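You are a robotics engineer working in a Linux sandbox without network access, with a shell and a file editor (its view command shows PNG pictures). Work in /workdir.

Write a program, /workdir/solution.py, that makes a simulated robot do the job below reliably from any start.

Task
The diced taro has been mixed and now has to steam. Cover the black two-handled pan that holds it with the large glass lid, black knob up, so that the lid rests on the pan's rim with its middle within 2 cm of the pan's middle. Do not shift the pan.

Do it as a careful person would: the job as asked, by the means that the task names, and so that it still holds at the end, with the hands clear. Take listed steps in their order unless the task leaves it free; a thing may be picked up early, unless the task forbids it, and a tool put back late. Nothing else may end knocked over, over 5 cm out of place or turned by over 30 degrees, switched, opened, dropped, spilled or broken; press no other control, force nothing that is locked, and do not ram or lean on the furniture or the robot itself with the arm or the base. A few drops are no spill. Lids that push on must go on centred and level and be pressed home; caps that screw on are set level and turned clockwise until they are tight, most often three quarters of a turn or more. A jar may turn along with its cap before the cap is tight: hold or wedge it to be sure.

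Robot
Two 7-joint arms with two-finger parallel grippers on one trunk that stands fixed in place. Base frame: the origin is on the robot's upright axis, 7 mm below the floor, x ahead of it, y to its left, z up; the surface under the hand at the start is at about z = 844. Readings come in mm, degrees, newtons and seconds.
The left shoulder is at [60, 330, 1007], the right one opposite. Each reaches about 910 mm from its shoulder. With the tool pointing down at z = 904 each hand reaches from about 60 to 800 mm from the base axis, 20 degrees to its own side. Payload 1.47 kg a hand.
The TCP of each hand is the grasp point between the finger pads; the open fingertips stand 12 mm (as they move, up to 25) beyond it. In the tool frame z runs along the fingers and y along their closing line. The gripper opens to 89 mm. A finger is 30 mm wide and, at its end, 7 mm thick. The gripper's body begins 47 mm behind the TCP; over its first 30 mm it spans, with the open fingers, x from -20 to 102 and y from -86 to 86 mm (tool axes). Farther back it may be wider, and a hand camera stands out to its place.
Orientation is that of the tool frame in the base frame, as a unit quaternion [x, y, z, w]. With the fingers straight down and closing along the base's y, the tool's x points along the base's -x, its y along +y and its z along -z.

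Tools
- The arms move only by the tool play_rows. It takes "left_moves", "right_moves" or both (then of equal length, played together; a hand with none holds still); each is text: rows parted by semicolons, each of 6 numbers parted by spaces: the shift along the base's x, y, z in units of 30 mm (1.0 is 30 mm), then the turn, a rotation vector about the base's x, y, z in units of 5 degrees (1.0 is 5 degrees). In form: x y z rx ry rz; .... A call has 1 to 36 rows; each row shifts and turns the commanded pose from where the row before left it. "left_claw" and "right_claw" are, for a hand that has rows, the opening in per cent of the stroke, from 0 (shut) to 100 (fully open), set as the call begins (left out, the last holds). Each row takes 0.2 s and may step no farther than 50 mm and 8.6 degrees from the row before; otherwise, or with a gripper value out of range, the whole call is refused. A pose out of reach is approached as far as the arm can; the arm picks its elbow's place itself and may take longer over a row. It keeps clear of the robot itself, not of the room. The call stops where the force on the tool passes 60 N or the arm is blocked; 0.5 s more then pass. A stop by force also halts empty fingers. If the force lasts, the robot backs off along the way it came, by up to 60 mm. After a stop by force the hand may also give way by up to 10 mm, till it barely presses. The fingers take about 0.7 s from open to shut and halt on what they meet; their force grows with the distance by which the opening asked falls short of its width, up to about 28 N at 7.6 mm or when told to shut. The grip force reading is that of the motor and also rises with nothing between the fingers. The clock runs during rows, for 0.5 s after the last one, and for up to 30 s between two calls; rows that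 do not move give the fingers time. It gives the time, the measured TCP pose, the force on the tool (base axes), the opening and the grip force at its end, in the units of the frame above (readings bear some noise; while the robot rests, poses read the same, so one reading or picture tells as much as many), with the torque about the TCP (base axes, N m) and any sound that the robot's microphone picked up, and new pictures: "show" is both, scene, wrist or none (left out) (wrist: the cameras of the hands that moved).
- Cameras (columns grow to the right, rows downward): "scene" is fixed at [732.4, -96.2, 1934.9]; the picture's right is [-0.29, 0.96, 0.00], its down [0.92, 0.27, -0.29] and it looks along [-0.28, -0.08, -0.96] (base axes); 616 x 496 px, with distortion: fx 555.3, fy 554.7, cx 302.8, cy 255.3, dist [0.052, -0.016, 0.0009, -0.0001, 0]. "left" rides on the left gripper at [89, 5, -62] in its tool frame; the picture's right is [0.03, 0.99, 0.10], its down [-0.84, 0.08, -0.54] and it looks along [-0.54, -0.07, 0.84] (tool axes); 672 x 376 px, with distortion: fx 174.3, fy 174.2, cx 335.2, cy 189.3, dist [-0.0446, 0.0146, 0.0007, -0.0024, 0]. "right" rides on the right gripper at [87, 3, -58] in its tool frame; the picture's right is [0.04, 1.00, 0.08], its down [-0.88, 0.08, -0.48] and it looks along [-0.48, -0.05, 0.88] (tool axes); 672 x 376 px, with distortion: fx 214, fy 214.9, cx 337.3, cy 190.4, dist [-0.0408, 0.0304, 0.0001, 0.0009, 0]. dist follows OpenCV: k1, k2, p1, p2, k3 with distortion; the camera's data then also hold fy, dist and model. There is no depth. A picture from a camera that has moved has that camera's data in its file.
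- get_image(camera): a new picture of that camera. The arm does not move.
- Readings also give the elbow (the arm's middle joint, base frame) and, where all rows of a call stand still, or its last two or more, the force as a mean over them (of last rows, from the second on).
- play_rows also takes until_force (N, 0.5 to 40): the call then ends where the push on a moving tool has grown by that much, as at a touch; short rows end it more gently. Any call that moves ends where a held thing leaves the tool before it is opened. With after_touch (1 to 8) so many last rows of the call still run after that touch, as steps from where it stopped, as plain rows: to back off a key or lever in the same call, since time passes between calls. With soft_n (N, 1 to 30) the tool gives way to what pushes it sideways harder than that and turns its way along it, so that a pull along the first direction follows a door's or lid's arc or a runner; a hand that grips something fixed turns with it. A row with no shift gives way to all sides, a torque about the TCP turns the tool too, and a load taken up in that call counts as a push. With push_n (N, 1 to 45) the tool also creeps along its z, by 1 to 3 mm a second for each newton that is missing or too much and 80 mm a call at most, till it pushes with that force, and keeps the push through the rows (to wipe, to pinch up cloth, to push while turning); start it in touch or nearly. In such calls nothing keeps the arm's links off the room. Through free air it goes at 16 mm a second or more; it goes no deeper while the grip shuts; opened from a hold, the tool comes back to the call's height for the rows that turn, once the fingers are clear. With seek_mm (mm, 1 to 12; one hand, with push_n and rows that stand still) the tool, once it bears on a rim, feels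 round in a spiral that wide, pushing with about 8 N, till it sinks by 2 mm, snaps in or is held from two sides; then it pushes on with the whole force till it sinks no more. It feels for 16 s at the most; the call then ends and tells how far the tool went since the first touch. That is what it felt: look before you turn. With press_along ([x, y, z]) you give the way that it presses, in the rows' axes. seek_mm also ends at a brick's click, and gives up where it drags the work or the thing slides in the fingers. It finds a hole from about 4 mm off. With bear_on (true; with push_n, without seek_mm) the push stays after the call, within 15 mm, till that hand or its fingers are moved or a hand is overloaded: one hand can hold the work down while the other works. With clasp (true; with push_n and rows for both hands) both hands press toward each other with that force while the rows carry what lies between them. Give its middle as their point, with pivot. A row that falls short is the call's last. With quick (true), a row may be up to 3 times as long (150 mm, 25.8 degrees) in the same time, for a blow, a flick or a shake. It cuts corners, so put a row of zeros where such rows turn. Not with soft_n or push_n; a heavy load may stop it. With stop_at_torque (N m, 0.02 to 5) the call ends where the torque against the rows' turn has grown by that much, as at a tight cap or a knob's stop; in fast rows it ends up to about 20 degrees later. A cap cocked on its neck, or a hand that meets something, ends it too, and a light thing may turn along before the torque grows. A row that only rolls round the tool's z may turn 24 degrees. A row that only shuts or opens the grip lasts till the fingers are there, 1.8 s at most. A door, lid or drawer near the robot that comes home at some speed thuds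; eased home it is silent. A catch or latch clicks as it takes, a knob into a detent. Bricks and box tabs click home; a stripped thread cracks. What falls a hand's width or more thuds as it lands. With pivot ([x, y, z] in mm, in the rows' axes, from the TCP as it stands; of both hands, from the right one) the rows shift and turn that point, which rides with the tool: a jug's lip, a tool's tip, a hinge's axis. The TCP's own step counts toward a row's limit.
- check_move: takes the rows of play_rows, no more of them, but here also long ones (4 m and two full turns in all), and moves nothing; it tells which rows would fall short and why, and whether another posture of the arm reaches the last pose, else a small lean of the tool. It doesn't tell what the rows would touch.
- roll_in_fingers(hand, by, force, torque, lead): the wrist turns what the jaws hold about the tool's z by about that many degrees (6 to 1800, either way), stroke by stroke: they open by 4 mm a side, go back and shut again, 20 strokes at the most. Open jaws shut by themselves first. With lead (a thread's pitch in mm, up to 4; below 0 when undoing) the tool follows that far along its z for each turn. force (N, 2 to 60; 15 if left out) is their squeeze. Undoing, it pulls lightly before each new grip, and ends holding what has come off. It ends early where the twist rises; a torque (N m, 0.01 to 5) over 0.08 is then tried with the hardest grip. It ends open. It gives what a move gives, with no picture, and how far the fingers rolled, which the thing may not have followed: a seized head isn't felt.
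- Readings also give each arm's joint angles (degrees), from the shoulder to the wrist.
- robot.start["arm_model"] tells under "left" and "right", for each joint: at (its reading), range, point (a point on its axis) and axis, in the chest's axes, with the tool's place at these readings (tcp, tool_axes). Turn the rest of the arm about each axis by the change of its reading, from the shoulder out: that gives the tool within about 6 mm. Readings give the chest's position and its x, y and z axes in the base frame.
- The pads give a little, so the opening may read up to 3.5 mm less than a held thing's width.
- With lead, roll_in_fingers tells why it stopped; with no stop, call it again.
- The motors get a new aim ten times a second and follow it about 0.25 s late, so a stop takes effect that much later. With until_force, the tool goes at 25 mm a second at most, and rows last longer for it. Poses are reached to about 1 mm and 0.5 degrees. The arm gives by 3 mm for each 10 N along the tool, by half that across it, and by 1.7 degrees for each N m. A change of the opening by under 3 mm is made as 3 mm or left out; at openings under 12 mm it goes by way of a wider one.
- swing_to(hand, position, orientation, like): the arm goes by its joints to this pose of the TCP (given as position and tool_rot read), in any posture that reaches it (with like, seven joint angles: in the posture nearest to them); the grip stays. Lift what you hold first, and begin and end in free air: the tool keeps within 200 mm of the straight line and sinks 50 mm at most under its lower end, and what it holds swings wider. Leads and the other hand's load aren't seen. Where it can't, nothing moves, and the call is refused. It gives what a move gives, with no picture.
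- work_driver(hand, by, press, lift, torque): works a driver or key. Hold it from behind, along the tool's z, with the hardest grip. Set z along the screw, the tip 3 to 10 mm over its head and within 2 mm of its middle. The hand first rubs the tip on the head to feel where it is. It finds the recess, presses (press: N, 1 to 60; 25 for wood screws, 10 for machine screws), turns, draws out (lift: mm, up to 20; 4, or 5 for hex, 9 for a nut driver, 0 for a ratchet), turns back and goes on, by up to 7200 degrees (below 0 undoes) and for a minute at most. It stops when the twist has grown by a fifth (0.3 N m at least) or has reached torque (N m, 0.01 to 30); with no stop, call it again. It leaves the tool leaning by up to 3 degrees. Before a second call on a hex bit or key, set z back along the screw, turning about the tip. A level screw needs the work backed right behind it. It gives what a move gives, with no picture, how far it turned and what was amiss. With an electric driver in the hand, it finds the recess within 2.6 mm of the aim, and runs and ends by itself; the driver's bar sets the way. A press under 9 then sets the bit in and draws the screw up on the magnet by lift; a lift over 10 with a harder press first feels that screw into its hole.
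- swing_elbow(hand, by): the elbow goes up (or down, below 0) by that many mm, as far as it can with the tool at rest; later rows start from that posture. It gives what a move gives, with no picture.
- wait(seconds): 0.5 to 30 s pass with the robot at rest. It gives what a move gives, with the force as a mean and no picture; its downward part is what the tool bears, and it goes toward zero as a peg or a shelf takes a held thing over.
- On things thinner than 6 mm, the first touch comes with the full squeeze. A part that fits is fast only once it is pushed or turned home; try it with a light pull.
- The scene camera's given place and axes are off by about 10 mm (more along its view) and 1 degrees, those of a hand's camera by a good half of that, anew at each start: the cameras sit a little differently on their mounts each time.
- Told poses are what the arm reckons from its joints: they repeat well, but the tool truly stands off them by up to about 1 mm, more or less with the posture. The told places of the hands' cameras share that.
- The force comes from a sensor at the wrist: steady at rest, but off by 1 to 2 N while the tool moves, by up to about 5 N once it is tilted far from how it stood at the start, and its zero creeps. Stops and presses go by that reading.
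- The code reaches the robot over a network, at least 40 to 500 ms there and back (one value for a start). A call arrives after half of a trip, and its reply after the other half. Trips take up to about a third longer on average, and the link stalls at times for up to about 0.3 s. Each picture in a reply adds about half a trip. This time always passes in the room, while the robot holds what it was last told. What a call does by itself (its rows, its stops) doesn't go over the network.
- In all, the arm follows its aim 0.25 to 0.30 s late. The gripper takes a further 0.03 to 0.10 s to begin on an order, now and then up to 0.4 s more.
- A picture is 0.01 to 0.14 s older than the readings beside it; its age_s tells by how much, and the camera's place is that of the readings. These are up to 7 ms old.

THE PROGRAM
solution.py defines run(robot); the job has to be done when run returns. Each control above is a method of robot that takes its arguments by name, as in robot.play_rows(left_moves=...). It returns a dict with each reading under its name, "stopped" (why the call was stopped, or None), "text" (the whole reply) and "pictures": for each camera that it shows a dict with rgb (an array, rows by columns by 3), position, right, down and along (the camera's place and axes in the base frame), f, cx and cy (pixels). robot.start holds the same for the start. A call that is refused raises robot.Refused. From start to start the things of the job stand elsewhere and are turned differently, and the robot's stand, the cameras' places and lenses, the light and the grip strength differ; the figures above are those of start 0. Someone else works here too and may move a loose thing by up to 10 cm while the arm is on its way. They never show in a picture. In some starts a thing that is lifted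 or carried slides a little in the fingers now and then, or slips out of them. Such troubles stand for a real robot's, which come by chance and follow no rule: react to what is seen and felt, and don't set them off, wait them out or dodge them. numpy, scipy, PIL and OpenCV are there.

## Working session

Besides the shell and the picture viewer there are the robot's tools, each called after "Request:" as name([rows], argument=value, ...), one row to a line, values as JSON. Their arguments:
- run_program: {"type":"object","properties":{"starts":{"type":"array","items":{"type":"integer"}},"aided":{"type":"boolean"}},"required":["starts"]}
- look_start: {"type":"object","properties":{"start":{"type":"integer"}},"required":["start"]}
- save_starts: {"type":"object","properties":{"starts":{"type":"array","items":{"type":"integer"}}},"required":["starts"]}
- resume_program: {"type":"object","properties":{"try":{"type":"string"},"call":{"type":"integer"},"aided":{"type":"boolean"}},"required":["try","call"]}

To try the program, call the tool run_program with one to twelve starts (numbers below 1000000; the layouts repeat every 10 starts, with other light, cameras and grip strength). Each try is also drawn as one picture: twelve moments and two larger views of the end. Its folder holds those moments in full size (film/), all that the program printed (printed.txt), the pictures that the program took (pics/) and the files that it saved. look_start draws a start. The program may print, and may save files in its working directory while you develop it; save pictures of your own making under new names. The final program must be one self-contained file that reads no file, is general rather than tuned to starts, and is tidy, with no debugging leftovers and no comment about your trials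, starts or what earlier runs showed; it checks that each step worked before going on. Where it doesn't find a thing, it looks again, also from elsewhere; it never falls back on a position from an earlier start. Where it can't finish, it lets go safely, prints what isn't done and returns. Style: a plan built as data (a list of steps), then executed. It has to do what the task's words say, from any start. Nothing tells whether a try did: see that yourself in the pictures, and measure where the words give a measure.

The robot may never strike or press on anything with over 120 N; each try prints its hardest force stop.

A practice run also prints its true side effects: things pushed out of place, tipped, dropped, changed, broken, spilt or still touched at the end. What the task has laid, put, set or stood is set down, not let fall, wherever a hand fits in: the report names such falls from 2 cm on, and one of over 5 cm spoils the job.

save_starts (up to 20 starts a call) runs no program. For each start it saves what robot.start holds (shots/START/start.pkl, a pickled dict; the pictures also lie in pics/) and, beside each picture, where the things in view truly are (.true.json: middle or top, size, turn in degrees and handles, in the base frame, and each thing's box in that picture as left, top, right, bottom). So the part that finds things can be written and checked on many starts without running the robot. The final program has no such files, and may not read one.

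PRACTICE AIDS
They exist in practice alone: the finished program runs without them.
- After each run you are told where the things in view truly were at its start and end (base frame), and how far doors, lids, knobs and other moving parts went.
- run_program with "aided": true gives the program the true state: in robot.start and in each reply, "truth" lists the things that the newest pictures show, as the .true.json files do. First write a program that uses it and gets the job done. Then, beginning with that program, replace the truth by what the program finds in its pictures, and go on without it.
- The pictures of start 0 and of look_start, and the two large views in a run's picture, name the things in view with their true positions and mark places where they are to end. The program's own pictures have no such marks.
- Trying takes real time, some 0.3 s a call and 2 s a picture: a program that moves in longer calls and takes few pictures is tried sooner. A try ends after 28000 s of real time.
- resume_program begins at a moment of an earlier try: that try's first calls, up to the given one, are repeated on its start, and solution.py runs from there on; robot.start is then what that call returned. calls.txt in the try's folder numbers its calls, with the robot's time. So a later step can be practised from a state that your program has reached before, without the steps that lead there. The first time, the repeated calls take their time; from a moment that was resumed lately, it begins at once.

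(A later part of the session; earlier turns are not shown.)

View /tmp/m_slip.png

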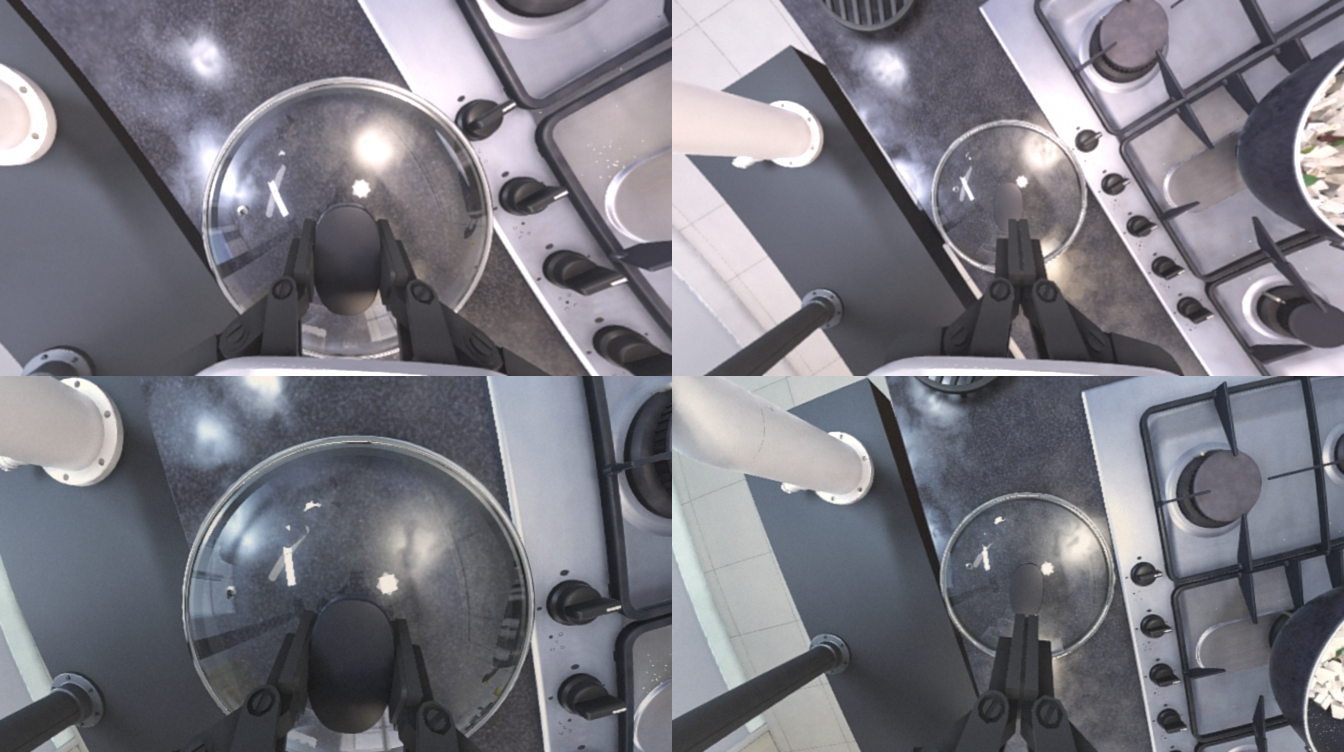

